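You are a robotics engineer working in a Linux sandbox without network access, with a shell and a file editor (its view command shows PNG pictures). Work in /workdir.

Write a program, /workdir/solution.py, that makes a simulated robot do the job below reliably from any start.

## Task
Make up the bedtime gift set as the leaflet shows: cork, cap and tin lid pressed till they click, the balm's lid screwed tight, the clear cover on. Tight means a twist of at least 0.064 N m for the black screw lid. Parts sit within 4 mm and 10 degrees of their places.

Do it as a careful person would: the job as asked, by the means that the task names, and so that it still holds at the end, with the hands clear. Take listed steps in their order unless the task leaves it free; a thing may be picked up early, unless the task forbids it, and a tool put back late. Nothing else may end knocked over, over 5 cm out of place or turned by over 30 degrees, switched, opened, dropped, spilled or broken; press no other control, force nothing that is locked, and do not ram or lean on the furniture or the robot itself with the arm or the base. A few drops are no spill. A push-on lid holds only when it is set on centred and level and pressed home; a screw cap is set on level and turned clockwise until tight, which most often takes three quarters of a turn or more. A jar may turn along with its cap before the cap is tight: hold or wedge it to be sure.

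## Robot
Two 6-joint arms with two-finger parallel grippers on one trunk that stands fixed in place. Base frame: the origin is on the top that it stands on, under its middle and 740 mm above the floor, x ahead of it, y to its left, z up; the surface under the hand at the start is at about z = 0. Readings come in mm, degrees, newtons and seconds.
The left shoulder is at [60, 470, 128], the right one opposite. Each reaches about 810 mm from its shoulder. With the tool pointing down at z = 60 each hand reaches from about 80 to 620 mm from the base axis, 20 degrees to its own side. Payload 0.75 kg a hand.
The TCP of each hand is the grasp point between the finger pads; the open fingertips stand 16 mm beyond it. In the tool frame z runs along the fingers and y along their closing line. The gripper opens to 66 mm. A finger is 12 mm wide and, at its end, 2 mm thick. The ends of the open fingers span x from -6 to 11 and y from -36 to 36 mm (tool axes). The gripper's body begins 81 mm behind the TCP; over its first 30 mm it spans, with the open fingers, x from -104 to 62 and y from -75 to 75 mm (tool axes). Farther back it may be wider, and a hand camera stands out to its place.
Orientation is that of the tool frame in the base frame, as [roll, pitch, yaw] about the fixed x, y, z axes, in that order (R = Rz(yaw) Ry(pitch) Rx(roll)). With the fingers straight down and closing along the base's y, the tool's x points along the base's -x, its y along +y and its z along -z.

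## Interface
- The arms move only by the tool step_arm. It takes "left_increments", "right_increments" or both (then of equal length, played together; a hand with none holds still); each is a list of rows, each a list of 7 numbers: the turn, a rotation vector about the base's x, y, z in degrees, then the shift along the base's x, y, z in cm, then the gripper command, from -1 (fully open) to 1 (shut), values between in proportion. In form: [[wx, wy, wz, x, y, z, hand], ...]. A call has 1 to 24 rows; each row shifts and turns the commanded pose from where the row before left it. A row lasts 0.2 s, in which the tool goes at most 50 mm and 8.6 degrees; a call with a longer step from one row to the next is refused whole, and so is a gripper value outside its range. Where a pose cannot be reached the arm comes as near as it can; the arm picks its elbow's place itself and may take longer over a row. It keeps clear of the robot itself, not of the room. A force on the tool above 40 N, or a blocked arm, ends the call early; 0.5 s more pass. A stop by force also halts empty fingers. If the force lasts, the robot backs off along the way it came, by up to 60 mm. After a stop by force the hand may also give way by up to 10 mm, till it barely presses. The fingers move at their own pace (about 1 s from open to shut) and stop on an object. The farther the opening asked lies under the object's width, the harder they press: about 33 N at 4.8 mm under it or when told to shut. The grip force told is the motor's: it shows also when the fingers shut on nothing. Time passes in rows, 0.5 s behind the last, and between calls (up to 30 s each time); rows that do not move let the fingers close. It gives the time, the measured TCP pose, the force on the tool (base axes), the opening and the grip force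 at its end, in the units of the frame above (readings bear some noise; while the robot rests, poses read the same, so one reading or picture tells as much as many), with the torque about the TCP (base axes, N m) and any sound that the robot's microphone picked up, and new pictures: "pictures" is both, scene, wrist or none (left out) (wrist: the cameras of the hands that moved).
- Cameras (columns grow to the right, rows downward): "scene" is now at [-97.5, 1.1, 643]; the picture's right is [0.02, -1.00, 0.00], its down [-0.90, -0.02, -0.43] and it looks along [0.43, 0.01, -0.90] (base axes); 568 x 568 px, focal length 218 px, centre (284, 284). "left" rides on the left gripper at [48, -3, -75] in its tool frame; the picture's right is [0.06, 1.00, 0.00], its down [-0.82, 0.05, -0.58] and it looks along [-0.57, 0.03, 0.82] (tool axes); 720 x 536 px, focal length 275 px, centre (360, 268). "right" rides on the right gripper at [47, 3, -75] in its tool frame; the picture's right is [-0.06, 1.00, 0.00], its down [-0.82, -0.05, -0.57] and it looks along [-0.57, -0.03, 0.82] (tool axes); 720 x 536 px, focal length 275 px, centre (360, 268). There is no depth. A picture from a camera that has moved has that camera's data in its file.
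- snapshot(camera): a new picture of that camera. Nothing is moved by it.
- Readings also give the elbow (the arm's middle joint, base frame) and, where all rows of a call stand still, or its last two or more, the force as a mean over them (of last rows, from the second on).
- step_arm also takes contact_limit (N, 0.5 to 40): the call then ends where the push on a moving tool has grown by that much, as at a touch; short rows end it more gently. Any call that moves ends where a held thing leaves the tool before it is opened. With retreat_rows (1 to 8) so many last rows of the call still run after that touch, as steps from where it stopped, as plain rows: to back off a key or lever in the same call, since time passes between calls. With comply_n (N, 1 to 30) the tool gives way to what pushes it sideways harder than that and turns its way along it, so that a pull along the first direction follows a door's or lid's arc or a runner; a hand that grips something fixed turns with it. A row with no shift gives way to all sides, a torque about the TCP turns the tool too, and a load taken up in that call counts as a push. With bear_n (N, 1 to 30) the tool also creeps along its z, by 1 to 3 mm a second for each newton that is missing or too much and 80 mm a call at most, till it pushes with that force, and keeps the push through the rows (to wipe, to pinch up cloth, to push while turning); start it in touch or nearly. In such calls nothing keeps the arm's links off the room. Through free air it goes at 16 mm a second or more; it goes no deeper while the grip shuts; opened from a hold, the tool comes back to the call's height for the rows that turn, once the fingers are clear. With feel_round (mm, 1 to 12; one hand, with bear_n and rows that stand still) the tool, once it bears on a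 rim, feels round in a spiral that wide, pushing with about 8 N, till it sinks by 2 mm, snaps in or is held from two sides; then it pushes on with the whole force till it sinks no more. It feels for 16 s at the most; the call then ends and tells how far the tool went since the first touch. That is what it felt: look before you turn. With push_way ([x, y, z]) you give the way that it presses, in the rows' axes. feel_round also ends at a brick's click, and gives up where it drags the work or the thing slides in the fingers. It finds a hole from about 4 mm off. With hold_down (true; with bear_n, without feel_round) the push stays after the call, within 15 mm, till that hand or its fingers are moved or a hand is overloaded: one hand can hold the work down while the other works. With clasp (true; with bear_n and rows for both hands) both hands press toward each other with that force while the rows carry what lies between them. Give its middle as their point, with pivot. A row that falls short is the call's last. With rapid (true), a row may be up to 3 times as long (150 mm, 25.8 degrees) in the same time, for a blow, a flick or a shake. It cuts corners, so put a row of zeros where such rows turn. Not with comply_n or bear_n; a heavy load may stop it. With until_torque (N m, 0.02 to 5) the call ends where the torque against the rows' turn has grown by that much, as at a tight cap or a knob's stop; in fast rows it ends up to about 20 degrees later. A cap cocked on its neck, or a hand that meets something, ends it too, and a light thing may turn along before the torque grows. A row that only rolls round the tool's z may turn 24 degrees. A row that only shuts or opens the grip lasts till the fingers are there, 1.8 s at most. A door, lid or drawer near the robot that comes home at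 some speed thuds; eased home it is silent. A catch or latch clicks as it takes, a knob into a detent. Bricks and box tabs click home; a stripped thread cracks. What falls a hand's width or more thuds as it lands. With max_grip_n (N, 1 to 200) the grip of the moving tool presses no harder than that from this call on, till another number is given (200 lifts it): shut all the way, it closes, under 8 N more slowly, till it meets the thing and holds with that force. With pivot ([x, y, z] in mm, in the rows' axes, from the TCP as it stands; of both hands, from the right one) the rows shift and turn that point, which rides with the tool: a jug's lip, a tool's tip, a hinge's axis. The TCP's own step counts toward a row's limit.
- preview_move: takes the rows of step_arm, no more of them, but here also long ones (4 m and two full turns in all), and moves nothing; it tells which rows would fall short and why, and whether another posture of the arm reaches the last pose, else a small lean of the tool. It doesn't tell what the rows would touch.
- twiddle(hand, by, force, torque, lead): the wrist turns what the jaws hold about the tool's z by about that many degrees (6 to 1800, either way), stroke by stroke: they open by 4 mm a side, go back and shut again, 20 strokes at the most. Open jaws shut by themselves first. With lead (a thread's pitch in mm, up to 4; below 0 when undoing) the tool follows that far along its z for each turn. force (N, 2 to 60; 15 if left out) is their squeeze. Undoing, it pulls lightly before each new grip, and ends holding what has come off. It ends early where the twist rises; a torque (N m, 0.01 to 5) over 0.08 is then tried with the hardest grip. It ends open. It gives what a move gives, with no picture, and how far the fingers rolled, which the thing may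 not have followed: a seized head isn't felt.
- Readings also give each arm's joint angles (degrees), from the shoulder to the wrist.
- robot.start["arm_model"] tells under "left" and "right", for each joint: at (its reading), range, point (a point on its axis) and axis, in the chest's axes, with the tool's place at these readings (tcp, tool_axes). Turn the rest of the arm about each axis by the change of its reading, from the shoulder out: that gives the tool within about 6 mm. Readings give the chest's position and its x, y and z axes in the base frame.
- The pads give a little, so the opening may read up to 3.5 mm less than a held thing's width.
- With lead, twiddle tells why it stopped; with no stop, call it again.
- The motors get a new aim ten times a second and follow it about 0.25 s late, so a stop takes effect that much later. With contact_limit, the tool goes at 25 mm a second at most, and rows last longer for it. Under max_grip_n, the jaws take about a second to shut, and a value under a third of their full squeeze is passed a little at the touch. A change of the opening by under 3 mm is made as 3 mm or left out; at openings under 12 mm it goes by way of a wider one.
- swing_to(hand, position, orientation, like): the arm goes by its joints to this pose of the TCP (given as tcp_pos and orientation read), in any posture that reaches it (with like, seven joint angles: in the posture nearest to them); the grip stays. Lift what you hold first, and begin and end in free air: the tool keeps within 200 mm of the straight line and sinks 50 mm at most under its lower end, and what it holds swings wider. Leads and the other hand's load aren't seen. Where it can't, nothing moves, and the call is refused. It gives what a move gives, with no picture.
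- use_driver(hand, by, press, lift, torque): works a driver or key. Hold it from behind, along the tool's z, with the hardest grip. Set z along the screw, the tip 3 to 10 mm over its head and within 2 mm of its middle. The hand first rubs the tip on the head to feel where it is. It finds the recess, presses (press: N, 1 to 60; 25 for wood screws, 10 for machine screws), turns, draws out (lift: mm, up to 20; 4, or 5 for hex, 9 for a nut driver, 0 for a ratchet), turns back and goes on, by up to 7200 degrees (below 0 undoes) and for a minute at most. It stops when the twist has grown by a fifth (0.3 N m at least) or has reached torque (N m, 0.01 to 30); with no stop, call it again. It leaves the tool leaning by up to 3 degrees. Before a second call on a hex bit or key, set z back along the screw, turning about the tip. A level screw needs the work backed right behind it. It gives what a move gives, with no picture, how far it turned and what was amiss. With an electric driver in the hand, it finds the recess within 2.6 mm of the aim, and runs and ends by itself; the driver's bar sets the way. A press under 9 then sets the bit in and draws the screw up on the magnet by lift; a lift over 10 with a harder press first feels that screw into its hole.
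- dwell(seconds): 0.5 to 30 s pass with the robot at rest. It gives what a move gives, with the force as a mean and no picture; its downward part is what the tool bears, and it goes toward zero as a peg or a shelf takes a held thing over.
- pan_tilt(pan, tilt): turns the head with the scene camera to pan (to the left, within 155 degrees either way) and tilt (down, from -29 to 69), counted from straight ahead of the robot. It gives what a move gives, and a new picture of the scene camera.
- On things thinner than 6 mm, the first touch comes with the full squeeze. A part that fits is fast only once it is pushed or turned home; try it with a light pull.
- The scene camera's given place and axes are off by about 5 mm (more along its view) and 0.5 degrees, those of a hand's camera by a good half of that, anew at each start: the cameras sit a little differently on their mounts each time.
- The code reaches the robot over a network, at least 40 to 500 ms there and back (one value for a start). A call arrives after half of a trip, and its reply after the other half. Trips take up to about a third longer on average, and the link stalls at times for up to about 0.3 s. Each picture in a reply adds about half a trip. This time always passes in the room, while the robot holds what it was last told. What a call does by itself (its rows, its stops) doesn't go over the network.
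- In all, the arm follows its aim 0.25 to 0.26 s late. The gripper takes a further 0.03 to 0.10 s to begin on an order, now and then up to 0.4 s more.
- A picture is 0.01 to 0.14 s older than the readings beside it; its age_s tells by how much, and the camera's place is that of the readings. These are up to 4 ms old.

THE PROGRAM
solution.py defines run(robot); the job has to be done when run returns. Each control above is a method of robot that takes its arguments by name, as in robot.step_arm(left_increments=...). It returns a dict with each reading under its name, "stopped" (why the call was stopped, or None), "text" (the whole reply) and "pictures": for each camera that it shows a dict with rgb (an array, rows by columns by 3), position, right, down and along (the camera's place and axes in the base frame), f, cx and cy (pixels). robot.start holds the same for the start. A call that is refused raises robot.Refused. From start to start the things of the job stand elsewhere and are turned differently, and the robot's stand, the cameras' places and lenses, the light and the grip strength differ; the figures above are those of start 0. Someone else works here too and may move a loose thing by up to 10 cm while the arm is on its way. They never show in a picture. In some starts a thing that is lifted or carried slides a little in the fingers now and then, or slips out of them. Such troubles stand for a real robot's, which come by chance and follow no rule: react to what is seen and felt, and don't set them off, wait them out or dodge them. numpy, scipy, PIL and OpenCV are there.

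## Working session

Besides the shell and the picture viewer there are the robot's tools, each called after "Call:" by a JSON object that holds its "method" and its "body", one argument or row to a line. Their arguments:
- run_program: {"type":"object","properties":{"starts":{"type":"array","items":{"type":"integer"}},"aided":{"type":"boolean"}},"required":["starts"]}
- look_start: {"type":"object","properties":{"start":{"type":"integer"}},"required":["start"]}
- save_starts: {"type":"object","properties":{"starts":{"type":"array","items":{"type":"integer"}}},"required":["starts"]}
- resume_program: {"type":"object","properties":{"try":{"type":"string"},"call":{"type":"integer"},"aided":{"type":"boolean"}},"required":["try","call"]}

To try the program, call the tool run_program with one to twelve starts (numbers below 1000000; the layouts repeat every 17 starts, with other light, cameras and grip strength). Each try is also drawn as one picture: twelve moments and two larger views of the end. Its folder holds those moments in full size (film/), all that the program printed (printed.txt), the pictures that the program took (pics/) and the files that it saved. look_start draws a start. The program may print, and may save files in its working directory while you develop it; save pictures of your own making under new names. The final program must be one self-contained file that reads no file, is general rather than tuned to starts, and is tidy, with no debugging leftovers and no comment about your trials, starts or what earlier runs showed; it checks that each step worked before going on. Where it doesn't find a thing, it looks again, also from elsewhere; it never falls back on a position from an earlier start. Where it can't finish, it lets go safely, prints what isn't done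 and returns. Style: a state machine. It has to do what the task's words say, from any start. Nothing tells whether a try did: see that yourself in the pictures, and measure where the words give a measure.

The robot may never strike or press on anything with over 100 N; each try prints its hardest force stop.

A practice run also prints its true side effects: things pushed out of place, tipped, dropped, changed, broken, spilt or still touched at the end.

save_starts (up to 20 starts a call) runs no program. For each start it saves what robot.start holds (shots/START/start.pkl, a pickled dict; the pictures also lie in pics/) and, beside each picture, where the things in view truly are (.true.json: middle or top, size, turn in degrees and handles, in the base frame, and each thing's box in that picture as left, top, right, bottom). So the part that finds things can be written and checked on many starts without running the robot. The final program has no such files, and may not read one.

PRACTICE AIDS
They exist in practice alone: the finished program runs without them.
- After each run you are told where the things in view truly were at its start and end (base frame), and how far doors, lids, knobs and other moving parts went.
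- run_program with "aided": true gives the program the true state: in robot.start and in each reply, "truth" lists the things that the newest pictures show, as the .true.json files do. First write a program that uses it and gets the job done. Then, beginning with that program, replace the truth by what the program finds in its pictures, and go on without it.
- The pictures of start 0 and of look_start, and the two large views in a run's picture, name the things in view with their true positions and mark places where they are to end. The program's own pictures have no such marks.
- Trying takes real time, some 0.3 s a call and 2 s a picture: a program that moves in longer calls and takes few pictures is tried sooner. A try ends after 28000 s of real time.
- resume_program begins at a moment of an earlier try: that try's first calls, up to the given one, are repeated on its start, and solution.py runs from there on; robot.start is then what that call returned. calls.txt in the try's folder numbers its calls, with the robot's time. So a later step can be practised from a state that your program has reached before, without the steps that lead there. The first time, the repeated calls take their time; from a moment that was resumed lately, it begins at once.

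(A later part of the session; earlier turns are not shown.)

```bash
cd /workdir && cat src/e_view.py src/f_arm.py src/g_world.py
```

```text
# ---------------------------------------------------------------- matching shapes to pictures

def camera_pose(picture):
    axes = np.array([picture["right"], picture["down"], picture["along"]]).T
    return frame(rot(rotvec(axes)), picture["position"])


def sample(image, at):
    """The image's values at these pixel positions; zero outside it."""
    at = np.asarray(at, np.float32)
    flat = at.reshape(-1, 2)
    rows = np.pad(flat, ((0, -len(flat) % 256 or 256), (0, 0))).reshape(-1, 256, 2)
    values = cv2.remap(image, rows, None, cv2.INTER_LINEAR)
    return values.reshape(-1, *image.shape[2:])[:len(flat)].reshape(at.shape[:-1] + image.shape[2:])


class Match:
    """A pose of a shape in a camera's axes, and how the picture bears it out."""

    def __init__(self, pose, support=0.0, count=0, information=None, pull=None, surprise=0.0):
        self.pose, self.support, self.count = pose, support, count
        self.information, self.pull, self.surprise = information, pull, surprise


class View:
    """One picture, with the body of the camera that took it."""

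    def __init__(self, picture, camera):
        self.camera = camera
        self.rgb = picture["rgb"]
        self.f = picture["f"]
        self.centre = np.array([picture["cx"], picture["cy"]]) - 0.5
        self.size = np.array(self.rgb.shape[1::-1])
        self.image = cv2.GaussianBlur(self.rgb.astype(np.float32), (0, 0), 0.6)
        tone = np.log(cv2.GaussianBlur(self.image, (0, 0), 0.6) + 25)
        gx, gy = cv2.Sobel(tone, -1, 1, 0) / 8, cv2.Sobel(tone, -1, 0, 1) / 8
        xx, yy, xy = ((a * b) @ np.ones(3, np.float32) for a, b in ((gx, gx), (gy, gy), (gx, gy)))
        self.grain = {0: np.dstack([xx - yy, 2 * xy]) / (xx + yy + np.float32(0.035 ** 2))[..., None]}

    def project(self, points):
        return self.f * points[..., :2] / np.maximum(points[..., 2:], 1) + self.centre

    def agreement(self, pixels, normals, blur):
        """Near 1 where an edge runs across the normal, near -1 where one runs along it."""
        if blur not in self.grain:
            self.grain[blur] = cv2.GaussianBlur(self.grain[0], (0, 0), blur) * max(1, 0.6 * blur)
        nx, ny = normals[..., 0], normals[..., 1]
        grain = sample(self.grain[blur], pixels)
        return grain[..., 0] * (nx * nx - ny * ny) + grain[..., 1] * 2 * nx * ny

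    def shown(self, pose, points, blockers):
        """Which points of a thing at this pose are in the picture and not hidden."""
        points = apply(pose, points)
        pixels = self.project(points)
        free = (points[:, 2] > 15) & ((pixels > 4) & (pixels < self.size - 5)).all(1)
        for shape, place in blockers:
            free[free] = ~shape.hides(place[:3, 3], apply(place, points[free]), 0.6)
        return free

    def lines(self, shape, pose, blockers, most=320):
        eye = inv(pose)[:3, 3]
        step = 2.5 * max(1, shape.radius * self.f / norm(eye) / 70) / self.f
        points, ways = shape.edges(eye, step)
        keep = np.flatnonzero(self.shown(pose, points, blockers))
        keep = keep[np.linspace(0, len(keep) - 1, min(most, len(keep))).astype(int)]
        return points[keep], ways[keep]

    def trace(self, pose, points, ways):
        """The points' pixels, the lines' normals there, and the pixels' moves per move of the pose."""
        seen = apply(pose, points)
        lens = np.zeros((len(seen), 2, 3))
        lens[:, 0, 0] = lens[:, 1, 1] = 1
        lens[:, :, 2] = -seen[:, :2] / seen[:, 2:]
        by_shift = (lens * (self.f / seen[:, 2])[:, None, None]) @ pose[:3, :3]
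        along = np.einsum("nij,nj->ni", by_shift, ways)
        along /= np.linalg.norm(along, axis=1)[:, None] + 1e-9
        moves = np.concatenate([by_shift, np.cross(points[:, None], by_shift)], axis=2)
        return self.project(seen), along[:, ::-1] * (1, -1), moves

    def snap(self, pixels, normals, reach):
        """How far along the normals the nearest clear edges lie, and how clear they are."""
        steps = np.arange(-reach - 1, reach + 1.01, 0.5)
        across = pixels[:, None] + normals[:, None] * steps[:, None]
        beside = normals[:, None, ::-1] * (1.3, -1.3)
        colours = sum(sample(self.image, across + k * beside) for k in (-1, 0, 1)) / 3
        slope = np.linalg.norm(colours[:, 2:] - colours[:, :-2], axis=2)
        left, middle, right = slope[:, :-2], slope[:, 1:-1], slope[:, 2:]
        steps = steps[2:-2]
        merit = np.sqrt(middle) * (middle >= left) * (middle > right) * np.exp(-(steps / reach) ** 2)
        best = np.arange(len(pixels)), merit.argmax(1)
        a, b, c = left[best], middle[best], right[best]
        offsets = steps[best[1]] + 0.5 * np.clip(0.5 * (a - c) / (a - 2 * b + c - 1e-6), -0.5, 0.5)
        return offsets, (merit[best] > 0) * b ** 2 / (b ** 2 + 6.0 ** 2)

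    def candidates(self, shape, pose, covariance, blockers):
        """The few poses within the doubt whose lines lie best on edges of the picture."""
        points, ways = self.lines(shape, pose, blockers, most=110)
        if len(points) < 12:
            return []
        pixels, normals, moves = self.trace(pose, points, ways)
        root = np.linalg.cholesky(covariance)
        across = np.einsum("ni,nij->nj", normals, moves) @ root
        _, reach, axes = np.linalg.svd(across / np.sqrt(len(points)), full_matrices=False)
        if reach[0] < 0.7:
            return [pose]
        basis = root @ axes.T * (reach > 0.15)
        if not shape.period:
            basis[5] = 0
        flow = (moves @ basis).reshape(-1, 6).astype(np.float32)
        dice = np.random.default_rng(0)
        best, width = np.zeros((1, 6)), np.full(6, 1.5)
        for blur in [b for b in (4, 2) if reach[0] > 1.5 * b] + [1]:
            tries = best[dice.integers(len(best), size=1500)] + dice.normal(size=(1500, 6)) * width
            tries = np.vstack([best, tries])
            shifted = pixels + (tries.astype(np.float32) @ flow.T).reshape(len(tries), -1, 2)
            score = self.agreement(shifted, normals, blur).mean(1) - 0.004 * (tries ** 2).sum(1)
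            best = tries[distinct(tries * reach, score, 1.5 * blur, 12 if blur > 1 else 3)]
            width = np.minimum(0.6 * blur / (reach + 1e-9), 0.7)
        return [moved(pose, basis @ b) for b in best]

    def polish(self, shape, pose, expected, covariance, blockers):
        """Settles the pose on the picture's edges, held by what was expected."""
        stiffness = np.linalg.inv(covariance)
        for reach, renew in ((3.5, True), (2.5, False), (2, True), (1.5, False)):
            if renew:
                points, ways = self.lines(shape, pose, blockers)
                if len(points) < 12:
                    return Match(pose)
            pixels, normals, moves = self.trace(pose, points, ways)
            offsets, clarity = self.snap(pixels, normals, reach)
            A = np.einsum("ni,nij->nj", normals, moves)
            astray, step = motion(pose, expected), np.zeros(6)
            for _ in range(4):
                misses = offsets - A @ step
                weights = clarity / (1 + (misses / (0.25 * reach)) ** 2) / 0.3 ** 2 * min(1, 40 / len(A))
                information = A.T @ (A * weights[:, None])
                step = np.linalg.solve(information + stiffness,
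                                       A.T @ (weights * offsets) - stiffness @ astray)
            pose = moved(pose, step)
        misses = offsets - A @ step
        agreement = np.clip(self.agreement(pixels + moves @ step, normals, 0), 0, 1)
        support = np.mean(np.sqrt(agreement) * np.exp(-(misses / 0.9) ** 2) * (clarity > 0))
        return Match(pose, support, len(A), information, A.T @ (weights * misses),
                     (astray + step) @ stiffness @ (astray + step))

    def match(self, shape, expected, covariance, blockers):
        matches = [self.polish(shape, pose, expected, covariance, blockers)
                   for pose in self.candidates(shape, expected, covariance, blockers)]
        return max(matches, key=lambda m: m.support - 0.004 * m.surprise, default=Match(expected))


def distinct(points, scores, apart, count):
    """The indices of the best points that lie at least so far from one another."""
    scores, chosen = np.array(scores, float), []
    while len(chosen) < count and len(scores) and scores.max() > -np.inf:
        chosen.append(scores.argmax())
        scores[np.linalg.norm(points - points[chosen[-1]], axis=1) < apart] = -np.inf
    return chosen


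# ---------------------------------------------------------------- moving an arm

PLAY = np.radians([0.2, 1.3, 0.65, 0.25, 0.3, 0.22])  # how far friction makes each joint trail
STIFFNESS = np.array([62, 111, 144, 8, 54, 5.6]) * 1e3  # N mm per radian
SLACK = doubt(0.6, 0.2)  # what the arm's model leaves unexplained
WIDEST = 66.0


class Trouble(Exception):
    """A step did not work out."""


class Arm:
    def __init__(self, robot, side, belief):
        self.robot, self.side, self.belief = robot, side, belief
        self.chain = Chain(robot.start, side)
        errors = np.radians([1.3, 0.6, 0.6, 2.3, 2.3, 2.3, 0.01, 1.5, 1.5, 2, 2, 0.01])
        self.joints = belief.put(Joints(self.chain), None, np.zeros(12), np.diag(errors ** 2))
        self.hand = belief.put(Body(), self.joints, np.eye(4), SLACK)
        self.fingers = belief.put(Part("fingers", None), self.hand, np.eye(4), doubt(0.4, 0.1))
        self.read(robot.start)
        mount = inv(self.reading) @ camera_pose(robot.start["pictures"][side])
        self.camera = belief.put(Body(), self.hand, mount, doubt(2.5, 0.25))
        self.command, self.aim = self.reading, self.q
        self.bias, self.way = np.zeros(6), np.zeros(6)
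        self.opening = WIDEST
        self.load = None

    def read(self, reply):
        self.reply = reply
        turned = Rotation.from_euler("xyz", reply[self.side + "_orientation"], degrees=True)
        self.reading = frame(turned.as_matrix(), reply[self.side + "_tcp_pos"])
        angles = np.radians(reply[self.side + "_joint angles"])[JOINTS]
        exact = self.chain.inverse(self.reading, angles)
        self.q = angles if exact is None else exact
        self.belief.fade(self.hand, np.exp(-norm(self.q - self.joints.q)), SLACK)
        self.joints.read(self.q)
        self.width = reply[self.side + "_grip_width"]
        self.fingers.shape = fingers(round(self.width))

    def pose(self):
        return self.hand.pose()

    def solve(self, goal, near=None, margin=4.0):
        """The readings of the joints at which the hand truly has that pose, or None."""
        goal = goal @ inv(self.hand.value)
        if self.chain.stretch(goal) > 0.995:
            return None
        q = self.chain.inverse(goal, self.posture(goal) if near is None else near)
        if q is None:
            return None
        if near is None:
            q = wrap(q, 2 * np.pi)
        q = q - self.joints.error_at(q)
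        low, high = self.chain.limits.T
        return q if np.degrees(np.minimum(q - low, high - q)).min() > margin else None

    def posture(self, goal):
        """Roughly the joint angles for the goal, with the elbow up and the wrist bent down."""
        q = np.radians([0, 20, 70, 0, 80, 0.0])
        x, y, _ = apply(goal, self.chain.wrist) - self.chain.shoulder
        q[0] = np.arctan2(y, x) * np.sign(self.chain.axes[0, 2])
        T, J = self.chain.forward(q)
        q[5] = np.radians(yaw_of(inv(T) @ goal)) * np.sign(J[3:, 5] @ T[:3, 2])
        return q

    def play(self, aims, hold=0, look=False, **options):
        """Sends joint aims, one a row; tells why the call was stopped, if it was."""
        rows, grip = [], 1 - 2 * self.opening / WIDEST
        for aim in aims:
            pose = self.chain.forward(aim)[0]
            step = gap(pose, self.command)
            count = int(max(norm(step[:3]) / 48, np.degrees(norm(step[3:])) / 8.4)) + 1
            rows += [[*np.degrees(step[3:] / count).tolist(), *(step[:3] / 10 / count).tolist(), grip]] * count
            self.command, self.aim = pose, aim
        rows += [[0, 0, 0, 0, 0, 0, grip]] * hold
        for first in range(0, len(rows), 24):
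            pictures = "wrist" if look and first + 24 >= len(rows) else "none"
            self.read(self.robot.step_arm(**{self.side + "_increments": rows[first:first + 24]},
                                          pictures=pictures, **options))
            if self.reply["stopped"]:
                self.command, self.aim = self.reading, self.q
                break
        return self.reply["stopped"]

    def lead(self, path):
        """The aims that draw the joints along the path against their friction."""
        aims, turned, last = [], np.zeros(6), self.q.copy()
        for q in path:
            going = np.abs(q - last) > np.radians(0.05)
            way = np.where(going, np.sign(q - last), self.way)
            turned = turned * (way == self.way) + np.abs(q - last) * going
            self.way, last = way, np.where(going, q, last)
            aims.append(q + self.bias + way * PLAY)
        return aims, turned

    def follow(self, poses, look=False, free=True, **options):
        """Goes through the poses, one a row."""
        path, q = [], self.q
        for pose in poses:
            q = self.solve(pose, q, margin=1.0)
            if q is None:
                raise Trouble(f"the {self.side} arm cannot reach where it has to go")
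            path.append(q)
        aims, turned = self.lead(path)
        stopped = self.play(aims, 1, look, **options)
        if free and not stopped:
            trail = np.clip(path[-1] - self.q, -0.02, 0.02)
            self.bias = self.bias + np.minimum(turned / np.radians(1.0), 0.8) * trail
        return stopped

    def line(self, start, goal, pace):
        """Poses on the straight way, at most pace mm apart, that ease in at the goal."""
        way = gap(goal, start)
        count = int(max(norm(way[:3]) / pace, np.degrees(norm(way[3:])) / 5)) + 1
        return [nudge(start, way * share) for share in eased(count)]

    def go(self, goal, pace=20, **options):
        return self.follow(self.line(self.pose(), goal, pace), **options)

    def correct(self, error, **options):
        """Adds the hand's error to the command, which creeps up on the goal without overshoot."""
        J = self.joints.forward()[1]
        return self.play([self.aim + np.linalg.lstsq(J, error, rcond=1e-5)[0]], 1, **options)

    def set_fingers(self, opening, look=False, **options):
        self.opening = float(np.clip(opening, 0, WIDEST))
        return self.play([], 2, look, **options)

    def view(self):
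        """A picture from where the hand is now."""
        if self.side not in (self.reply.get("pictures") or {}):
            self.play([], 1, look=True)
        return View(self.reply["pictures"][self.side], self.camera)


def eased(count):
    """Shares of a way in count even steps, of which the last is cut into two."""
    return [k / count for k in range(1, count)] + [1 - 0.3 / count, 1.0]


# ---------------------------------------------------------------- keeping track of the things

def on_plane(mm, degrees):
    return doubt((mm, mm, 0), (0, 0, degrees))


class World:
    def __init__(self, robot):
        self.robot = robot
        self.belief = Belief()
        self.arms = {side: Arm(robot, side, self.belief) for side in ("left", "right")}
        self.parts = {name: Part(name, shape) for name, shape in SHAPES.items()}

    def known(self):
        return [part for part in self.parts.values() if part.value is not None]

    def blockers(self, view, part):
        eye = view.camera.pose()
        others = self.known() + [arm.fingers for arm in self.arms.values()]
        return [(other.shape, inv(other.pose()) @ eye) for other in others if other is not part]

    def match(self, view, part, extra=0):
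        pose, covariance = self.belief.guess(part, view.camera)
        return view.match(part.shape, pose, covariance + extra, self.blockers(view, part))

    def accept(self, view, part, match):
        temper = np.linalg.inv(np.eye(6) + match.information @ doubt(0.1, 0.1))
        self.belief.observe(part, view.camera, match.pose, temper @ match.information, temper @ match.pull)

    def fit(self, view, part, *doubts):
        """Updates the part's pose from the view, allowing for the doubts if that fits better."""
        best, extra = self.match(view, part), 0
        for wider in doubts:
            match = self.match(view, part, wider)
            if match.support > best.support + 0.08:
                best, extra = match, wider
        good = best.support > 0.42 and best.count >= 15
        trace_fit(self, view, part, best, extra, good)  #D
        if good:
            self.belief.loosen(part, extra)
            self.accept(view, part, best)
        return good

    def terrain(self, *left_out):
        return Terrain([part for part in self.known() if part not in left_out])


class Terrain:
    """The height of whatever stands on the table, on a grid."""

    CELL, CORNER = 2.0, np.array([-200.0, -800.0])

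    def __init__(self, parts):
        tops = [(apply(pose, solid.corners)) for part in parts for pose in [part.pose()]
                for solid in part.shape.bulk]
        self.maps = {0: np.zeros((800, 550), np.float32)}
        for corners in sorted(tops, key=lambda c: c[:, 2].max()):
            outline = cv2.convexHull(np.int32((corners[:, :2] - self.CORNER) / self.CELL * 16))
            cv2.fillConvexPoly(self.maps[0], outline, float(corners[:, 2].max()), shift=4)

    def headroom(self, points, margin):
        """How far the points stay above everything within that margin of them."""
        if margin not in self.maps:
            cells = 2 * round(margin / self.CELL) + 1
            disc = cv2.getStructuringElement(cv2.MORPH_ELLIPSE, (cells, cells))
            self.maps[margin] = cv2.dilate(self.maps[0], disc)
        x, y = np.clip(np.round((points[:, :2] - self.CORNER) / self.CELL), 0, (549, 799)).astype(int).T
        return (points[:, 2] - self.maps[margin][y, x]).min()

    def room(self, points):
        """The widest of a few margins that the points keep; 0 if they keep none."""
        return max([0] + [m for m in (2, 4, 8, 12) if self.headroom(points, m) > min(m, 2)])


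def between(a, b, count):
    return np.linspace(np.array(a, float), np.array(b, float), count)


@lru_cache(maxsize=None)
def hand_points(opening):
    """Points on the underside of a hand, in the tool frame."""
    rails = [between(a, b, 12) for a, b in (
        ((8, 0, 17), (20, 6, -45)), ((8, 2.3, 17), (20, 29, -45)),
        ((-1, 0, 17), (-24, 6, -45)), ((-1, 2.3, 17), (-24, 29, -45)))]
    finger = np.vstack(rails + [[(x, y, -55) for x in (-25, 0, 22) for y in (15, 30, 40)]])
    finger = finger + (0, opening / 2, 0)
    body = [(x, y, -81) for x in np.linspace(-104, 62, 12) for y in np.linspace(-75, 75, 11)]
    camera = [(x, y, -70) for x in (37, 57) for y in (-12, 12)]
    return np.vstack([finger, finger * (1, -1, 1), body, camera])
```

```bash
cd /workdir && cat src/h_plan.py dev/trace.py dev/exp1.py
```

```text
# ---------------------------------------------------------------- choosing grips and ways

PAD = 3.0  # the middle of the finger pads, along the tool's x
ALL_ROUND = range(-180, 180, 15)
SQUARE = (0, 90, 180, -90)


class Fit:
    """Where a part belongs, and how it is held on its way there.

    It ends at place on its host, which it first meets entry mm above that. The fingers close on
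    the point, depth mm beyond the TCP; widths gives the opening for each yaw that the hand may have.
    """

    def __init__(self, host, place, entry, point, widths, depth=10.0, force=20, spare=16):
        self.host, self.place, self.entry = host, shift(*place), entry
        self.point, self.widths, self.depth = point, widths, depth
        self.force, self.spare = force, spare


def in_foam(name, height, widths):
    if not isinstance(widths, dict):
        widths = dict.fromkeys(ALL_ROUND, widths)
    return Fit("foam", (*HOLES[name], 0), FOAM_TOP, (0, 0, height), widths)


def on_top(host, place, entry, height, width):
    return Fit(host, (0, 0, place), entry, (0, 0, height), dict.fromkeys(ALL_ROUND, width), 12.5, 200)


FITS = {
    "foam": Fit("box", (0, 0, FLOOR), BOX_TOP - FLOOR, (32.7, 31.5, 10.5), {2.7: 26, -177.3: 26},
                force=12, spare=18),
    "salts jar": in_foam("salts jar", 36, 42),
    "mist bottle": in_foam("mist bottle", 48, 32),
    "candle tin": in_foam("candle tin", 32, 50),
    "tea caddy": in_foam("tea caddy", 40, {0: 28, 180: 28, 90: 40, -90: 40}),
    "balm jar": in_foam("balm jar", 31, dict.fromkeys(SQUARE, 36)),
    "green roll-on": in_foam("green roll-on", 52, 21.5),
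    "purple roll-on": in_foam("purple roll-on", 52, 21.5),
    "tin lid": on_top("candle tin", 41.3, 6.7, 7.5, 52),
    "spray cap": on_top("mist bottle", 72.4, 10, 13, 25),
    "cork": on_top("salts jar", 56.2, 7.8, 14.5, 36),
    "screw lid": on_top("balm jar", 37.2, 7.3, 7.5, 34),
    "cover": Fit("box", (0, 0, FLOOR), BOX_TOP - FLOOR, (0, 0, 110.5), {90: 20, -90: 20},
                 force=200, spare=20),
}


def raised(pose, height):
    return shift(0, 0, height) @ pose


def underside(shape):
    """Points that stand for the shape when it is carried over other things."""
    low, high = shape.corners.min(0), shape.corners.max(0)
    if shape.radius < 40:
        return shape.corners
    return np.array([(x, y, 0) for x in np.linspace(low[0], high[0], 9)
                     for y in np.linspace(low[1], high[1], 13)])


class Plan:
    """hold: the hand's pose on the part; spin: the part's yaw in its place."""

    def __init__(self, hold, spin, width):
        self.hold, self.spin, self.width = hold, spin, width


def plan_transfer(world, arm, part):
    fit = FITS[part.name]
    terrain = world.terrain(part)
    seat = world.parts[fit.host].pose() @ fit.place
    period = part.shape.period or 15
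    options = []
    for yaw, width in fit.widths.items():
        for lean in (0,) if part.name == "screw lid" else (0, 7, 14, 21, 28, 35, -7, -14, -21, -28):
            pad = 1.5 if part.name == "screw lid" else PAD
            hold = upright(*fit.point, yaw) @ turn("y", -lean) @ DOWN @ shift(-pad, 0, -fit.depth)
            pick = part.pose() @ hold
            at_pick = terrain.room(apply(pick, hand_points(min(width + fit.spare, WIDEST))))
            if not at_pick or arm.chain.stretch(raised(pick, 90)) > 0.985:
                continue
            for spin in wrap(np.arange(0, 360, period)):
                place = seat @ turn("z", spin) @ hold
                stretch = arm.chain.stretch(raised(place, fit.entry + 40))
                if stretch > 0.985:
                    continue
                at_place = terrain.room(apply(place, hand_points(width + 8)))
                if at_place:
                    labelled = fit.host == "foam"
                    cost = (abs(lean) / 7 + 12 / at_pick + 12 / at_place + 60 * max(0, stretch - 0.94)
                            + labelled * (5 * (spin != 0) + abs(spin) / 45))
                    options.append((cost + sum(0.7 * awkward(arm, p) for p in (pick, place)),
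                                    pick, place, Plan(hold, spin, width)))
    for cost, pick, place, plan in sorted(options, key=lambda o: o[0])[:60]:
        if all(arm.solve(pose, margin=10) is not None for pose in (pick, place)):
            note("plan", part.name, "cost", cost, "yaw", yaw_of(pick @ DOWN), yaw_of(place @ DOWN), "lean", tilt_of(pick @ DOWN), "spin", plan.spin, "stretch", arm.chain.stretch(place))  #D
            return plan
    raise Trouble(f"no grip on the {part.name} leaves room for the hand")


def awkward(arm, pose):
    """0 with the hand's camera on the side of the shoulder, 2 with it on the far side."""
    out = pose[:2, 3] - arm.chain.shoulder[:2]
    return 1 + pose[:2, 0] @ out / norm(out) / max(norm(pose[:2, 0]), 0.3)


def within_reach(arm, pose):
    """The pose, with the fingers leaning outward if the arm is too short otherwise."""
    out = np.r_[pose[:2, 3] - arm.chain.shoulder[:2], 0]
    lean = np.r_[0, 0, 0, np.cross(out, (0, 0, 1)) / norm(out) * np.radians(2)]
    for _ in range(25):
        if arm.chain.stretch(pose) < 0.988:
            break
        pose = nudge(pose, lean)
    return pose


def route(world, arm, goal):
    """Poses that lead up, over everything in the way and down to the goal."""
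    start, end = arm.pose(), arm.solve(goal)
    if end is None:
        raise Trouble(f"the {arm.side} arm cannot reach where it has to go")
    first, last = (q + arm.joints.error_at(q) for q in (arm.q, end))
    way = gap(goal, start)
    turned = max(norm(way[3:]), abs((last - first)[[0, 5]] @ (1, -1)) if abs(last[5] - first[5]) > 2 else 0)
    count = int(max(norm(way[:2]) / 36, np.degrees(turned) / 7)) + 1
    shares = np.array([0] + eased(count))
    poses = [frame(arm.chain.forward(first + (last - first) * s)[0][:3, :3], start[:3, 3] + way[:3] * s)
             for s in shares]
    points = hand_points(round(max(arm.width, arm.opening)))
    if arm.load:
        points = np.vstack([points, apply(arm.load.value, underside(arm.load.shape))])
    terrain = world.terrain(arm.load)
    needed = np.array([p[2, 3] + max(0, 16 - terrain.headroom(apply(p, points), 18)) for p in poses])
    heights = np.minimum(np.maximum.accumulate(needed), np.maximum.accumulate(needed[::-1])[::-1])
    heights = np.maximum(heights, np.maximum(np.r_[heights[0], heights[:-1]], np.r_[heights[1:], heights[-1]]) - 12)
    heights = np.max(heights[:, None] - 30 * np.abs(np.subtract.outer(*[np.arange(len(poses))] * 2)), axis=0)
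    over = [within_reach(arm, raised(p, h - p[2, 3])) for p, h in zip(poses, heights)]
    up = arm.line(start, over[0], 22) if heights[0] > start[2, 3] + 2 else []
    down = arm.line(over[-1], goal, 22) if heights[-1] > goal[2, 3] + 2 else [goal]
    return up + over[1:] + down


# ---------------------------------------------------------------- DEV
import pickle, time
np.set_printoptions(precision=2, suppress=True, linewidth=200, sign=' ')
DEV = dict(calls=0, t=0, shots={}, n=0)
TRUE = {'box':'purple gift box base','foam':'pink foam insert','salts jar':'bath salts jar','mist bottle':'pillow mist bottle','candle tin':'travel candle tin','purple roll-on':'purple roll-on oil','green roll-on':'green roll-on oil','balm jar':'square balm jar','tea caddy':'teal tea caddy','cork':'cork stopper','spray cap':'white spray cap','tin lid':'copper tin lid','screw lid':'black screw lid','cover':'clear gift cover','goods board':'gift goods board','packaging board':'gift packaging board','leaflet':'gift set leaflet'}


def note(*a):
    f = lambda x: f'{x:.2f}' if isinstance(x, (float, np.floating)) else str(x)
    with open('log.txt', 'a') as o:
        o.write(f"{DEV['calls']:3d} {DEV['t']:5.0f} " + ' '.join(map(f, a)) + '\n')


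def deg6(d):
    return np.r_[d[:3], np.degrees(d[3:])]


def trace_fit(world, view, part, m, extra, good):
    pose = world.belief.guess(part, view.camera)[0]
    note(f"   fit {part.name} {'ok' if good else 'BAD'} s{m.support:.2f} n{m.count} u{m.surprise:.0f}", 'wide' if np.any(extra) else '', deg6(motion(m.pose, pose)))
    trace_draw(world, view, part, m.pose, good)


def trace_draw(world, view, part, pose, good):
    if not hasattr(view, 'canvas'):
        view.canvas = cv2.resize((255 * (view.rgb / 255.) ** .75).astype(np.uint8)[..., ::-1], None, fx=2, fy=2, interpolation=cv2.INTER_CUBIC)
        DEV['n'] += 1
        view.file = f"v{DEV['calls']:03d}_{DEV['n'] % 10}.jpg"
    pts = view.lines(part.shape, pose, world.blockers(view, part))[0]
    for u in view.project(apply(pose, pts)) * 2 + .5:
        cv2.circle(view.canvas, tuple(np.int32(u * 16)), 16, (0, 255, 0) if good else (0, 0, 255), -1, cv2.LINE_AA, 4)
    cv2.imwrite(view.file, view.canvas, [cv2.IMWRITE_JPEG_QUALITY, 85])


class Spy:
    def __init__(s, robot):
        s.r = robot; s.start = robot.start; s.Refused = robot.Refused; s.truth = {}; s.see(robot.start)

    def see(s, r):
        for t in r.get('truth') or []:
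            s.truth[t['name']] = t
        DEV['t'] = r.get('time_s', DEV['t'])

    def __getattr__(s, name):
        f = getattr(s.r, name)
        def g(*a, **k):
            r = f(*a, **k); DEV['calls'] += 1; s.see(r)
            with open('replies.pkl', 'ab') as o:
                pickle.dump((DEV['calls'], name, k, {q: v for q, v in r.items() if q != 'pictures'}), o)
            odd = {q: v for q, v in r.items() if v and not q.startswith(('left', 'right', 'chest', 'head')) and q not in ('pictures', 'text', 'truth', 'time_s', 'taken', 'stops so far')}
            if odd:
                note('!!', name, odd)
            return r
        return g

    def told(s, name):
        t = s.truth.get(TRUE[name])
        return t and (t['centre'], t['yaw'], t['tilt'], t['foot_top_z'])

    def pose(s, name):
        t = s.truth.get(TRUE[name])
        return t and upright(*t['centre'][:2], t['foot_top_z'][0], wrap(t['yaw'] + 90, 180)) @ shift(-96.5 * (name == 'leaflet'), 0, 0)


def checkpoint(job, tag=''):
    arms = list(job.world.arms.values()); keep = [job.world.robot] + [a.reply for a in arms]
    job.world.robot = None
    for a in arms:
        a.robot = None; a.reply = {k: v for k, v in a.reply.items() if k != 'pictures'}
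    class P(pickle.Pickler):
        def reducer_override(self, o):
            return NotImplemented
        def persistent_id(self, o):
            if isinstance(o, type) and globals().get(o.__name__) is o: return 'class', o.__name__
            for n, sh in SHAPES.items():
                if o is sh: return 'shape', n
            if isinstance(o, Shape): return 'fingers', 66
    import copyreg, io
    b = io.BytesIO(); P(b, 1).dump((job, DEV['calls']))
    open(f"state{DEV['calls']:03d}.pkl", 'wb').write(b.getvalue())
    job.world.robot = keep[0]
    for a, r in zip(arms, keep[1:]):
        a.robot = keep[0]; a.reply = r
    note('CHECKPOINT', tag)


def restore(data, robot):
    import io
    class U(pickle.Unpickler):
        def persistent_load(self, p):
            return globals()[p[1]] if p[0] == 'class' else SHAPES[p[1]] if p[0] == 'shape' else fingers(66)
    job, DEV['calls'] = U(io.BytesIO(data)).load()
    job.world.robot = robot
    for a in job.world.arms.values():
        a.robot = robot; a.fingers.shape = fingers(round(a.width))
    return job


class Job:
    def __init__(self, robot):
        self.world = World(robot)

    def seed(self):
        w = self.world
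        for n, p in w.parts.items():
            T = w.robot.pose(n)
            if T is not None and p.value is None:
                w.belief.put(p, None, T, doubt((2, 2, .2), (.05, .05, 1)))

    def travel(self, arm, goal, look=True):
        if arm.follow(route(self.world, arm, goal), look):
            raise Trouble('stopped on the way')

    def pick(self, arm, part):
        w, fit = self.world, FITS[part.name]
        self.plan = plan = plan_transfer(w, arm, part)
        arm.opening = min(plan.width + fit.spare, WIDEST)
        over = part.shape.height - fit.point[2] + 7 + 25
        for attempt in range(3):
            self.travel(arm, raised(part.pose() @ plan.hold, over + 20 * attempt))
            v = arm.view()
            w.fit(v, w.parts['goods board' if arm.side == 'right' else 'foam'])
            if w.fit(v, part, on_plane(5, 5)):
                break
            note('truth', w.robot.told(part.name)); w.belief.put(part, None, w.robot.pose(part.name), doubt((3, 3, .2), (.05, .05, 2)))
        goal = lambda: part.pose() @ plan.hold
        arm.go(goal(), 12, look=True)
        w.fit(arm.view(), part)
        for k in range(3):
            e = gap(goal(), arm.pose()); note('grip err', deg6(e))
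            if norm(e[:3]) < 1.2: break
            arm.correct(e)
        before = arm.pose()
        w.belief.hand_over(part, arm.hand)
        arm.set_fingers(0, look=True, max_grip_n=fit.force)
        for k in range(4):
            width = arm.width
            if k and abs(width - last) < .3: break
            last = width; arm.set_fingers(0, look=True)
        note('closed', arm.width, 'of', plan.width, 'force', arm.reply[arm.side + '_gripper_force'], 'hand moved', deg6(motion(arm.pose(), before)))
        if abs(arm.width - plan.width) > 8:
            w.belief.hand_over(part, None); arm.set_fingers(66); raise Trouble('missed')
        A = adjoint(inv(part.value) @ shift(PAD, 0, fit.depth))
        w.belief.loosen(part, A @ doubt((.6, 2, .6), (1.5, 1.5, 3 * bool(part.shape.period))) @ A.T)
        arm.load = part
        w.fit(arm.view(), part)
        note('in hand vs plan', deg6(motion(inv(part.value), plan.hold)))
        arm.go(raised(arm.pose(), 30), 8, look=True)
        w.belief.loosen(part, A @ doubt(.3, 1) @ A.T)
        w.fit(arm.view(), part, A @ doubt(3, 6) @ A.T)
        note('in hand vs plan', deg6(motion(inv(part.value), plan.hold)), 'width', arm.width, w.robot.told(part.name))

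    def seat(self, part):
        fit = FITS[part.name]
        return self.world.parts[fit.host].pose() @ fit.place @ turn('z', self.plan.spin)

    def hand_goal(self, part, h):
        return raised(self.seat(part), h) @ inv(part.value)

    def off(self, part):
        return deg6(gap(part.pose(), self.seat(part)))

    def look(self, arm, part):
        w, v = self.world, arm.view()
        host = w.parts[FITS[part.name].host]; chain = []
        while isinstance(host, Part):
            chain.insert(0, host); host = host.parent
        for p in chain:
            w.fit(v, p, *([on_plane(6, 3)] if p.name == 'box' else []))
        if arm.load:
            A = adjoint(inv(part.value) @ shift(PAD, 0, 10))
            w.belief.loosen(part, A @ doubt(.1, .2) @ A.T)
            w.fit(v, part, A @ doubt(3, 6) @ A.T)

    def press(self, arm, q, point, force, **kw):
        T, J = arm.joints.forward()
        torque = J.T @ np.r_[0, 0, -force, np.cross(point - T[:3, 3], (0, 0, -force))]
        aim = q + arm.bias + torque / STIFFNESS + PLAY * np.tanh(torque / STIFFNESS / PLAY)
        return arm.play([arm.aim + (aim - arm.aim) * s for s in (.33, .67, 1)], 2, **kw)

    def place(self, arm, part):
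        w, fit = self.world, FITS[part.name]; host = w.parts[fit.host]; side = arm.side
        self.travel(arm, within_reach(arm, self.hand_goal(part, fit.entry + 30)))
        self.look(arm, part)
        arm.go(self.hand_goal(part, fit.entry + 5), 7, look=True)
        self.look(arm, part)
        for k in range(6):
            o = self.off(part); note('hover', o)
            if norm(o[:2]) < .5 and o[2] < fit.entry + 6.5 and (not part.shape.period or abs(o[5]) < (.3 if part.shape.radius > 50 else 1)): break
            e = gap(self.hand_goal(part, min(o[2], fit.entry + 4)), arm.pose())
            arm.correct(e)
        arm.follow([self.hand_goal(part, h) for h in np.linspace(o[2], fit.entry - 5, 7)[1:]], look=True, free=False)
        o = self.off(part); note('entered?', o, 'entry', fit.entry, arm.reply[side + '_force'])
        self.look(arm, part); o = self.off(part); note('seen', o)
        if o[2] > fit.entry - 2.5 and fit.entry > 15:
            arm.follow([self.hand_goal(part, h) for h in np.linspace(fit.entry - 5, fit.entry - 14, 5)[1:]], look=True, free=False)
            o = self.off(part); note('harder', o); self.look(arm, part); o = self.off(part); note('seen', o)
        if o[2] > fit.entry - 2.5 and fit.entry > 15:
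            r = w.robot.step_arm(**{side + '_increments': [[0, 0, 0, 0, 0, 0, 1]] * 3}, bear_n=8, feel_round=4, push_way=[0, 0, -1], pictures='wrist')
            arm.read(r); note('FEEL', r['text'][:330].replace('\n', ' | ')); note('felt', self.off(part)); self.look(arm, part); o = self.off(part); note('seen', o)
            arm.command, arm.aim = arm.reading, arm.q
        arm.follow([self.hand_goal(part, h) for h in np.linspace(o[2], -5, 8)[1:]], look=True, free=False)
        note('down', self.off(part), arm.reply[side + '_force']); self.look(arm, part); note('seen', self.off(part), w.robot.told(part.name))
        if fit.entry < 15 and part.name != 'screw lid':
            q = arm.q.copy()
            for force in (5, 10, 16, 22, 28, 34):
                stop = self.press(arm, q, part.pose()[:3, 3], force, look=True)
                note('press', force, self.off(part), arm.reply[side + '_force'], w.robot.told(part.name))
                if stop or 'click' in arm.reply['text']: note(arm.reply['text'][:200].replace('\n', ' | ')); break
            self.press(arm, arm.q.copy(), part.pose()[:3, 3], 0, look=True)
            note('eased', self.off(part)); self.look(arm, part); note('seen', self.off(part))
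        if part.name == 'screw lid':
            for k in range(2):
                r = w.robot.twiddle(hand=side, by=540, force=20, torque=.1, lead=2)
                arm.read(r); note('TWIDDLE', r['text'][:500].replace('\n', ' | '), self.off(part))
                if 'rose' in r['text'] or 'tight' in r['text']: break
            arm.command, arm.aim = arm.reading, arm.q
        w.belief.hand_over(part, host); arm.load = None
        arm.set_fingers(self.plan.width + 10); arm.set_fingers(self.plan.width + 10)
        w.belief.put(part, host, fit.place @ turn('z', self.plan.spin), doubt((.6, .6, .5), (1, 1, 1.5)))
        w.belief.loosen(w.parts['box'], on_plane(1, .5))
        arm.go(within_reach(arm, raised(arm.pose(), part.shape.height - fit.point[2] + 35)), 12, look=True)
        self.look(arm, part); w.fit(arm.view(), part, doubt((2, 2, 10), (5, 5, 3)))
        note('RESULT', part.name, self.off(part), w.robot.told(part.name), 'box', w.robot.told('box'))


def park(job, arm):
    s = 1 if arm.side == 'left' else -1
    job.travel(arm, upright(330, 400 * s, 260, -15 * s) @ DOWN); job.seed()


def run(robot):
    robot = Spy(robot); job = Job(robot); w = job.world; L, R = w.arms['left'], w.arms['right']
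    job.seed()
    for a in (L, R):
        v = a.view(); w.fit(v, a.fingers); w.fit(v, w.parts['box'])
    v = R.view()
    for n in ('goods board', 'tin lid', 'balm jar'):
        if w.parts[n].value is not None: w.fit(v, w.parts[n])
    park(job, R); v = R.view(); w.fit(v, w.parts['goods board'])
    job.travel(L, within_reach(L, upright(*w.parts['box'].pose()[:2, 3] + (0, 40), 170, -60) @ DOWN)); w.fit(L.view(), w.parts['box']); job.seed()
    last = L
    for name in ['foam', 'salts jar', 'mist bottle', 'candle tin', 'tin lid', 'spray cap', 'cork', 'tea caddy', 'balm jar', 'screw lid', 'green roll-on', 'purple roll-on', 'cover']:
        arm = L if name in ('foam', 'cover') else R
        if arm is not last: park(job, last)
        last = arm; job.seed(); checkpoint(job, name)
        try:
            job.pick(arm, w.parts[name]); checkpoint(job, 'held')
            job.place(arm, w.parts[name])
        except Trouble as e:
            note('TROUBLE', name, e); print('trouble', name, e); return
        if name == STOP: break
    park(job, last)


STOP = 'cover'
```

```bash
cd /workdir && cat dev/c1.py dev/off.py dev/fake.py dev/lg.sh dev/mont.py dev/plot.py; ls shots/0 shots/0/pics runs
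```

```text
from off import *
TRUE.update({'goods board':'gift goods board','packaging board':'gift packaging board','leaflet':'gift set leaflet'})
trace_fit=lambda *a:None
import off; off.trace_fit=trace_fit
class Rb:
    def __init__(s,st): s.start=st
def truth(i):
    return [t for c in ('scene','right','left') for t in json.load(open(f'/workdir/shots/{i}/pics/000_{c}.true.json'))['things']]
def seeded(i):
    st=pickle.load(open(f'/workdir/shots/{i}/start.pkl','rb')); w=World(Rb(st)); th=truth(i)
    for n,p in w.parts.items():
        T=tpose(th,n)
        if T is not None: w.belief.put(p,None,T@shift(-96.5*(n=='leaflet'),0,0),doubt((.6,.6,.2),(.05,.05,.5)))
    return w
def inside(shape,n=200):
    d=np.random.default_rng(0); lo,hi=np.vstack([s.corners for s in shape.solids]).min(0),np.vstack([s.corners for s in shape.solids]).max(0)
    P=d.uniform(lo,hi,(20000,3)); return P[np.min([s.distance(P) for s in shape.solids],0)<0][:n]
if __name__=='__main__':
    D={}
    for i in range(17):
        w=seeded(i)
        for side,a in w.arms.items():
            v=a.view(); w.fit(v,a.fingers); w.fit(v,w.parts['box']); hsv=cv2.cvtColor(v.image/255,cv2.COLOR_RGB2HSV)
            for n,p in w.parts.items():
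                if p.value is None: continue
                if w.fit(v,p) or n in('leaflet',):
                    pose=w.belief.guess(p,v.camera)[0]; P=inside(p.shape); P=P[v.shown(pose,P,w.blockers(v,p))]
                    if len(P)>60:
                        u=np.int32(v.project(apply(pose,P))+.5); D.setdefault(n,[]).append(hsv[u[:,1],u[:,0]])
    pickle.dump(D,open('/workdir/tmp/hsv.pkl','wb'))
    tiles=[]
    for n,L in D.items():
        A=np.vstack(L); im=np.full((300,300,3),255,np.uint8)
        for h,s,v in A[::max(1,len(A)//1500)]:
            c=cv2.cvtColor(np.float32([[[h,s,v]]]),cv2.COLOR_HSV2BGR)[0,0]*255
            cv2.circle(im,(int(150+150*s*np.cos(np.radians(h))),int(150-150*s*np.sin(np.radians(h)))),2,tuple(map(float,c)),-1)
        for r in (30,60,90,120): cv2.circle(im,(150,150),r,(200,200,200))
        cv2.putText(im,f'{n} {len(L)} v{np.percentile(A[:,2],[10,50,90])}',(2,12),0,.4,(0,0,0)); tiles.append(im)
    while len(tiles)%6: tiles.append(tiles[0]*0)
    cv2.imwrite('/workdir/tmp/a.png',np.vstack([np.hstack(tiles[k:k+6]) for k in range(0,len(tiles),6)])); print('drawn')
"""offline harness"""
import sys,glob,pickle,time,json
for f in sorted(glob.glob('/workdir/src/*.py')): exec(compile(open(f).read(),f,'exec'),globals())
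np.set_printoptions(precision=2,suppress=True,linewidth=200,sign=' ')
TRUE={'box':'purple gift box base','foam':'pink foam insert','salts jar':'bath salts jar','mist bottle':'pillow mist bottle','candle tin':'travel candle tin','purple roll-on':'purple roll-on oil','green roll-on':'green roll-on oil','balm jar':'square balm jar','tea caddy':'teal tea caddy','cork':'cork stopper','spray cap':'white spray cap','tin lid':'copper tin lid','screw lid':'black screw lid','cover':'clear gift cover'}
def tpose(truth,n):
    t=[t for t in truth if t['name']==TRUE[n]]
    if not t: return None
    t=t[0]; return upright(*t['centre'][:2],t['foot_top_z'][0],wrap(t['yaw']+90,180))
def overlay(view,items,crop=None,k=2,gam=.7):
    im=cv2.resize((255*(view.rgb/255.)**gam).astype(np.uint8),None,fx=k,fy=k,interpolation=cv2.INTER_CUBIC)
    for pts,col in items:
        for u in (pts+.5)*k-.5:
            if np.abs(u).max()<5000: cv2.circle(im,tuple(np.int32(u*16)),16,col,-1,cv2.LINE_AA,4)
    if crop: im=im[crop[1]*k:crop[3]*k,crop[0]*k:crop[2]*k]
    return np.ascontiguousarray(im[...,::-1])
"""kinematic dry run of solution.py: no pictures of use, truth from the saved start"""
import sys,pickle,json,glob,os,numpy as np
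G={}; exec(compile(open('/workdir/solution.py').read(),'solution.py','exec'),G)
globals().update({k:v for k,v in G.items() if not k.startswith('__')})
class Fake:
    class Refused(Exception): pass
    def __init__(s,n):
        s.start=pickle.load(open(f'/workdir/shots/{n}/start.pkl','rb'))
        s.start['truth']=list({t['name']:t for f in glob.glob(f'/workdir/shots/{n}/pics/000_*.true.json') for t in json.load(open(f))['things']}.values())
        names=[t['name'] for t in s.start['truth']]
        if 'gift goods board' not in names: s.start['truth'].append(dict(name='gift goods board',centre=[325,-360,6],yaw=-90,tilt=0,foot_top_z=[0,12]))
        s.r=dict(s.start); s.ch={a:Chain(s.start,a) for a in('left','right')}; s.q={a:s.ch[a].at.copy() for a in s.ch}; s.T={a:s.ch[a].forward(s.q[a])[0] for a in s.ch}; s.t=0; s.shut=30
    def step_arm(s,**k):
        for a in s.ch:
            rows=k.get(a+'_increments')
            if not rows: continue
            assert 1<=len(rows)<=24
            for r in rows:
                assert norm(r[:3])<=8.6 and norm(r[3:6])<=5 and -1<=r[6]<=1
                s.T[a]=nudge(s.T[a],np.r_[np.array(r[3:6])*10,np.radians(r[:3])]); q=s.ch[a].inverse(s.T[a],s.q[a]); s.q[a]=s.q[a] if q is None else q
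            s.t+=.2*len(rows)+.9; T=s.ch[a].forward(s.q[a])[0]
            s.r[a+'_tcp_pos']=T[:3,3].tolist(); s.r[a+'_orientation']=Rotation.from_matrix(T[:3,:3]).as_euler('xyz',degrees=True).tolist()
            s.r[a+'_joint angles']=np.insert(np.degrees(s.q[a]),2,0).tolist(); s.r[a+'_grip_width']=(1-r[6])*33 or s.shut
        s.r['time_s']=s.t; s.r.pop('arm_model',0); return dict(s.r)
    def twiddle(s,**k): return dict(s.r)
G['PLAY'][:]=1e-9
G['World'].fit=lambda *a,**k:True
G['Arm'].view=lambda s:None
os.makedirs('/tmp/fake',exist_ok=True); os.chdir('/tmp/fake')
for n in map(int,sys.argv[1:]):
    open('log.txt','w'); f=Fake(n); old=plan_transfer
    def pt(w,a,p,**k): r=old(w,a,p,**k); f.shut=r.width; return r
    G['plan_transfer']=pt; t=time.process_time(); G['DEV']['calls']=0
    G['run'](f); print(n,'sim',round(f.t),'cpu',round(time.process_time()-t),'calls',G['DEV']['calls'])
#!/bin/bash
# lg.sh run from to [exclude regex]
awk -v a=$2 -v b=$3 '$1>=a && $1<=b' /workdir/runs/$1/log.txt | sed -E "s/\"[a-z]* joints allow a turn about the tool's z of\": \[[-0-9., ]*\],? ?//; s/'stops so far': '[^']*',? ?//; s/\(the readings are from.*//" | grep -v '{}$' | grep -Ev "${4:-XXXX}" | sed -E 's/ +/ /g; s/\[ /[/g; s/ \]/]/g' | cut -c1-${W:-170}
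import sys,numpy as np
from PIL import Image,ImageDraw
# usage: mont.py out cols crop(l,t,r,b|-) scale gamma files...
out,cols,crop,sc,gam=sys.argv[1:6]; cols=int(cols); sc=float(sc); gam=float(gam)
ims=[]
for f in sys.argv[6:]:
    im=Image.open(f).convert('RGB')
    if crop!='-': im=im.crop(tuple(map(int,crop.split(','))))
    im=im.resize((int(im.width*sc),int(im.height*sc)),Image.LANCZOS)
    if gam!=1: im=Image.fromarray((255*(np.array(im)/255.)**gam).astype(np.uint8))
    ImageDraw.Draw(im).text((3,3),f.split('/')[-1],fill=(0,255,255))
    ims.append(im)
w=max(i.width for i in ims);h=max(i.height for i in ims)
W=Image.new('RGB',(w*cols,h*((len(ims)+cols-1)//cols)))
for i,im in enumerate(ims): W.paste(im,((i%cols)*w,(i//cols)*h))
W.save(out)
import numpy as np,cv2
COL=[(0,0,255),(0,150,0),(255,0,0),(0,150,200),(200,0,200),(150,150,0),(0,0,0)]
def panel(series,title='',w=1200,h=220):
    im=np.full((h,w,3),255,np.uint8)
    al=np.concatenate([np.ravel(s) for s in series]); lo,hi=np.nanmin(al),np.nanmax(al); hi+=1e-9
    for t in np.linspace(lo,hi,5):
        y=int(h-10-(t-lo)/(hi-lo)*(h-25)); cv2.line(im,(45,y),(w,y),(220,220,220)); cv2.putText(im,f'{t:.2f}',(0,y+4),0,0.4,(0,0,0))
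    for s,c in zip(series,COL*3):
        x=np.linspace(50,w-5,len(s)); y=h-10-(np.array(s)-lo)/(hi-lo)*(h-25)
        cv2.polylines(im,[np.int32(np.c_[x,y]*16)],False,c,1,cv2.LINE_AA,4)
    cv2.putText(im,title,(60,12),0,0.45,(0,0,0))
    return im
def save(ps,f='tmp/a.png'): cv2.imwrite(f,np.vstack(ps))
runs:
002_start1
003_start0
004_start0
005_start0
006_start0
006_start2
007_start0
007_start1
007_start2
008_start0
008_start1
008_start2
008_start3
009_start0
009_start1
009_start13
009_start2
010_start0
010_start1
010_start2
010_start3
011_start0
011_start2
012_start0

shots/0:
pics
start.pkl

shots/0/pics:
000_left.json
000_left.png
000_left.true.json
000_right.json
000_right.png
000_right.true.json
000_scene.json
000_scene.png
000_scene.true.json
```

View /workdir/tmp/a.png

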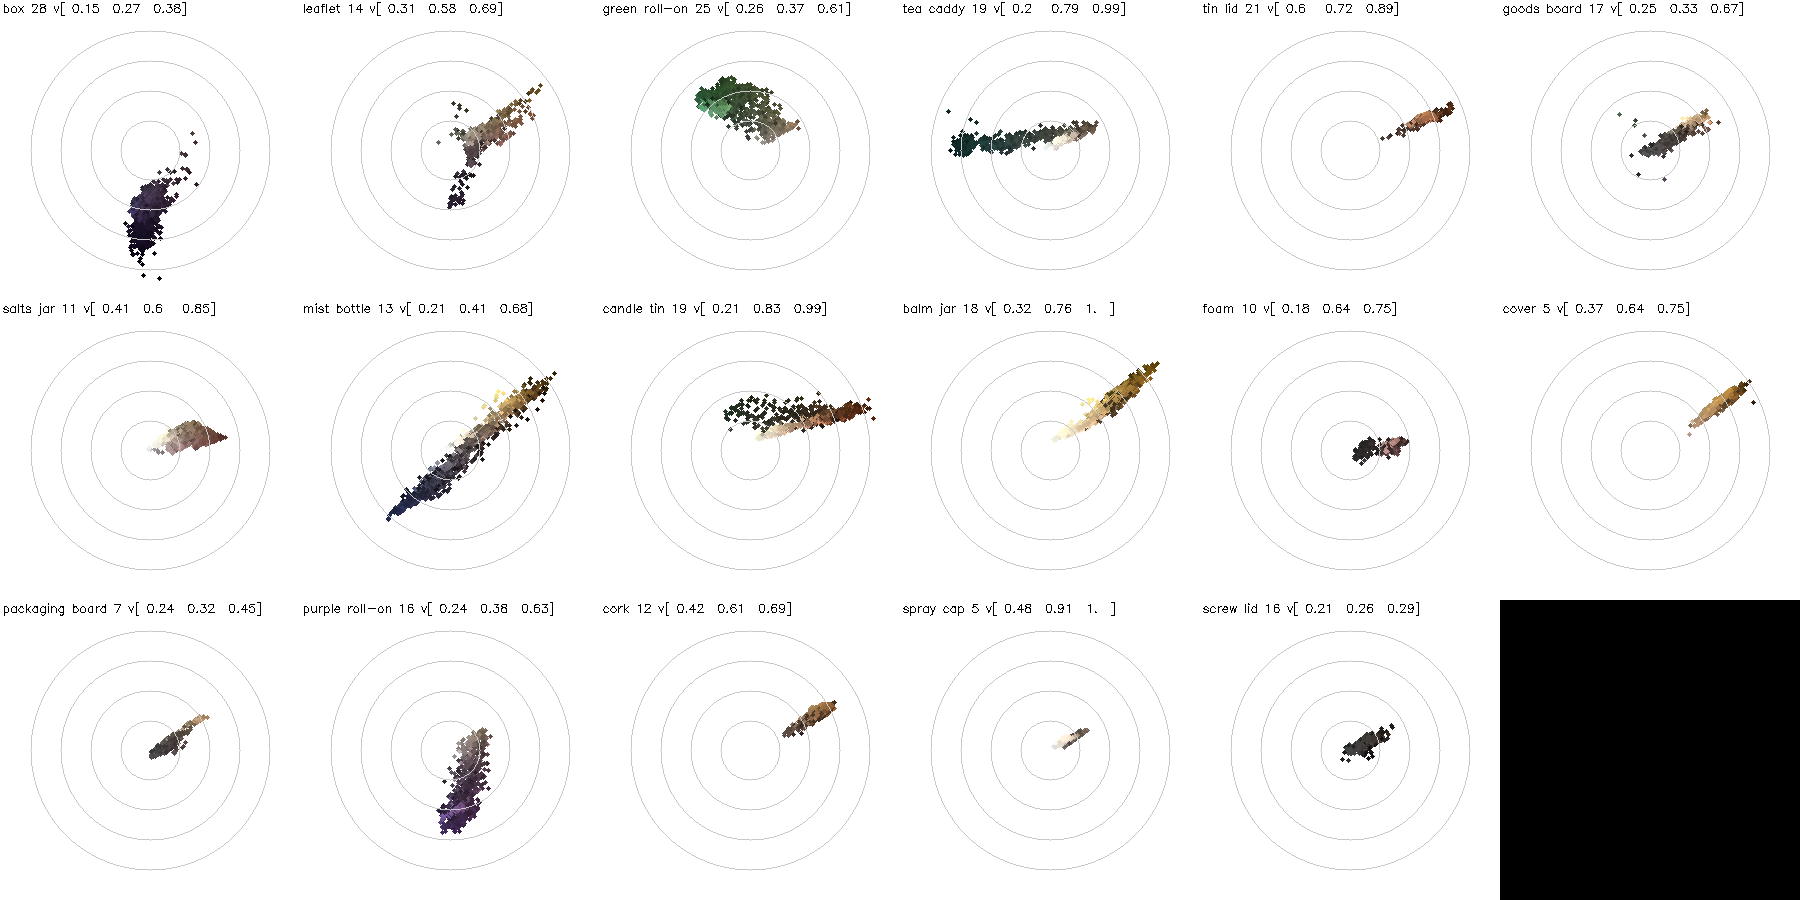

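```bash
cd /workdir && python3 dev/mont.py tmp/a.png 3 - 0.85 0.8 shots/0/pics/000_scene.png shots/0/pics/000_left.png shots/0/pics/000_right.png shots/13/pics/000_scene.png shots/13/pics/000_left.png shots/13/pics/000_right.png && ls runs/009_start1 | head -100 | tr '\n' ' '; ls runs/009_start1/pics | wc -l
```

```text
calls.txt film film.png log.txt pics printed.txt replies.pkl solution.py state002.pkl state013.pkl state027.pkl state035.pkl state045.pkl state050.pkl state061.pkl state069.pkl state079.pkl state087.pkl state104.pkl state112.pkl state131.pkl v000_1.jpg v000_2.jpg v000_3.jpg v001_4.jpg v002_5.jpg v003_6.jpg v004_7.jpg v012_8.jpg v013_9.jpg v014_0.jpg v015_1.jpg v022_2.jpg v023_3.jpg v026_4.jpg v026_5.jpg v028_6.jpg v029_7.jpg v034_8.jpg v035_9.jpg v036_0.jpg v037_1.jpg v041_2.jpg v042_3.jpg v045_4.jpg v045_5.jpg v046_6.jpg v047_7.jpg v049_8.jpg v050_9.jpg v051_0.jpg v052_1.jpg v057_2.jpg v058_3.jpg v061_4.jpg v061_5.jpg v062_6.jpg v063_7.jpg v068_8.jpg v069_9.jpg v070_0.jpg v071_1.jpg v075_2.jpg v076_3.jpg v079_4.jpg v079_5.jpg v080_6.jpg v081_7.jpg v086_8.jpg v087_9.jpg v088_0.jpg v089_1.jpg v096_2.jpg v097_3.jpg v101_4.jpg v104_5.jpg v104_6.jpg v105_7.jpg v106_8.jpg v111_9.jpg v112_0.jpg v113_1.jpg v114_2.jpg v121_3.jpg v122_4.jpg v128_5.jpg v131_6.jpg v131_7.jpg v132_8.jpg v133_9.jpg 166
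```

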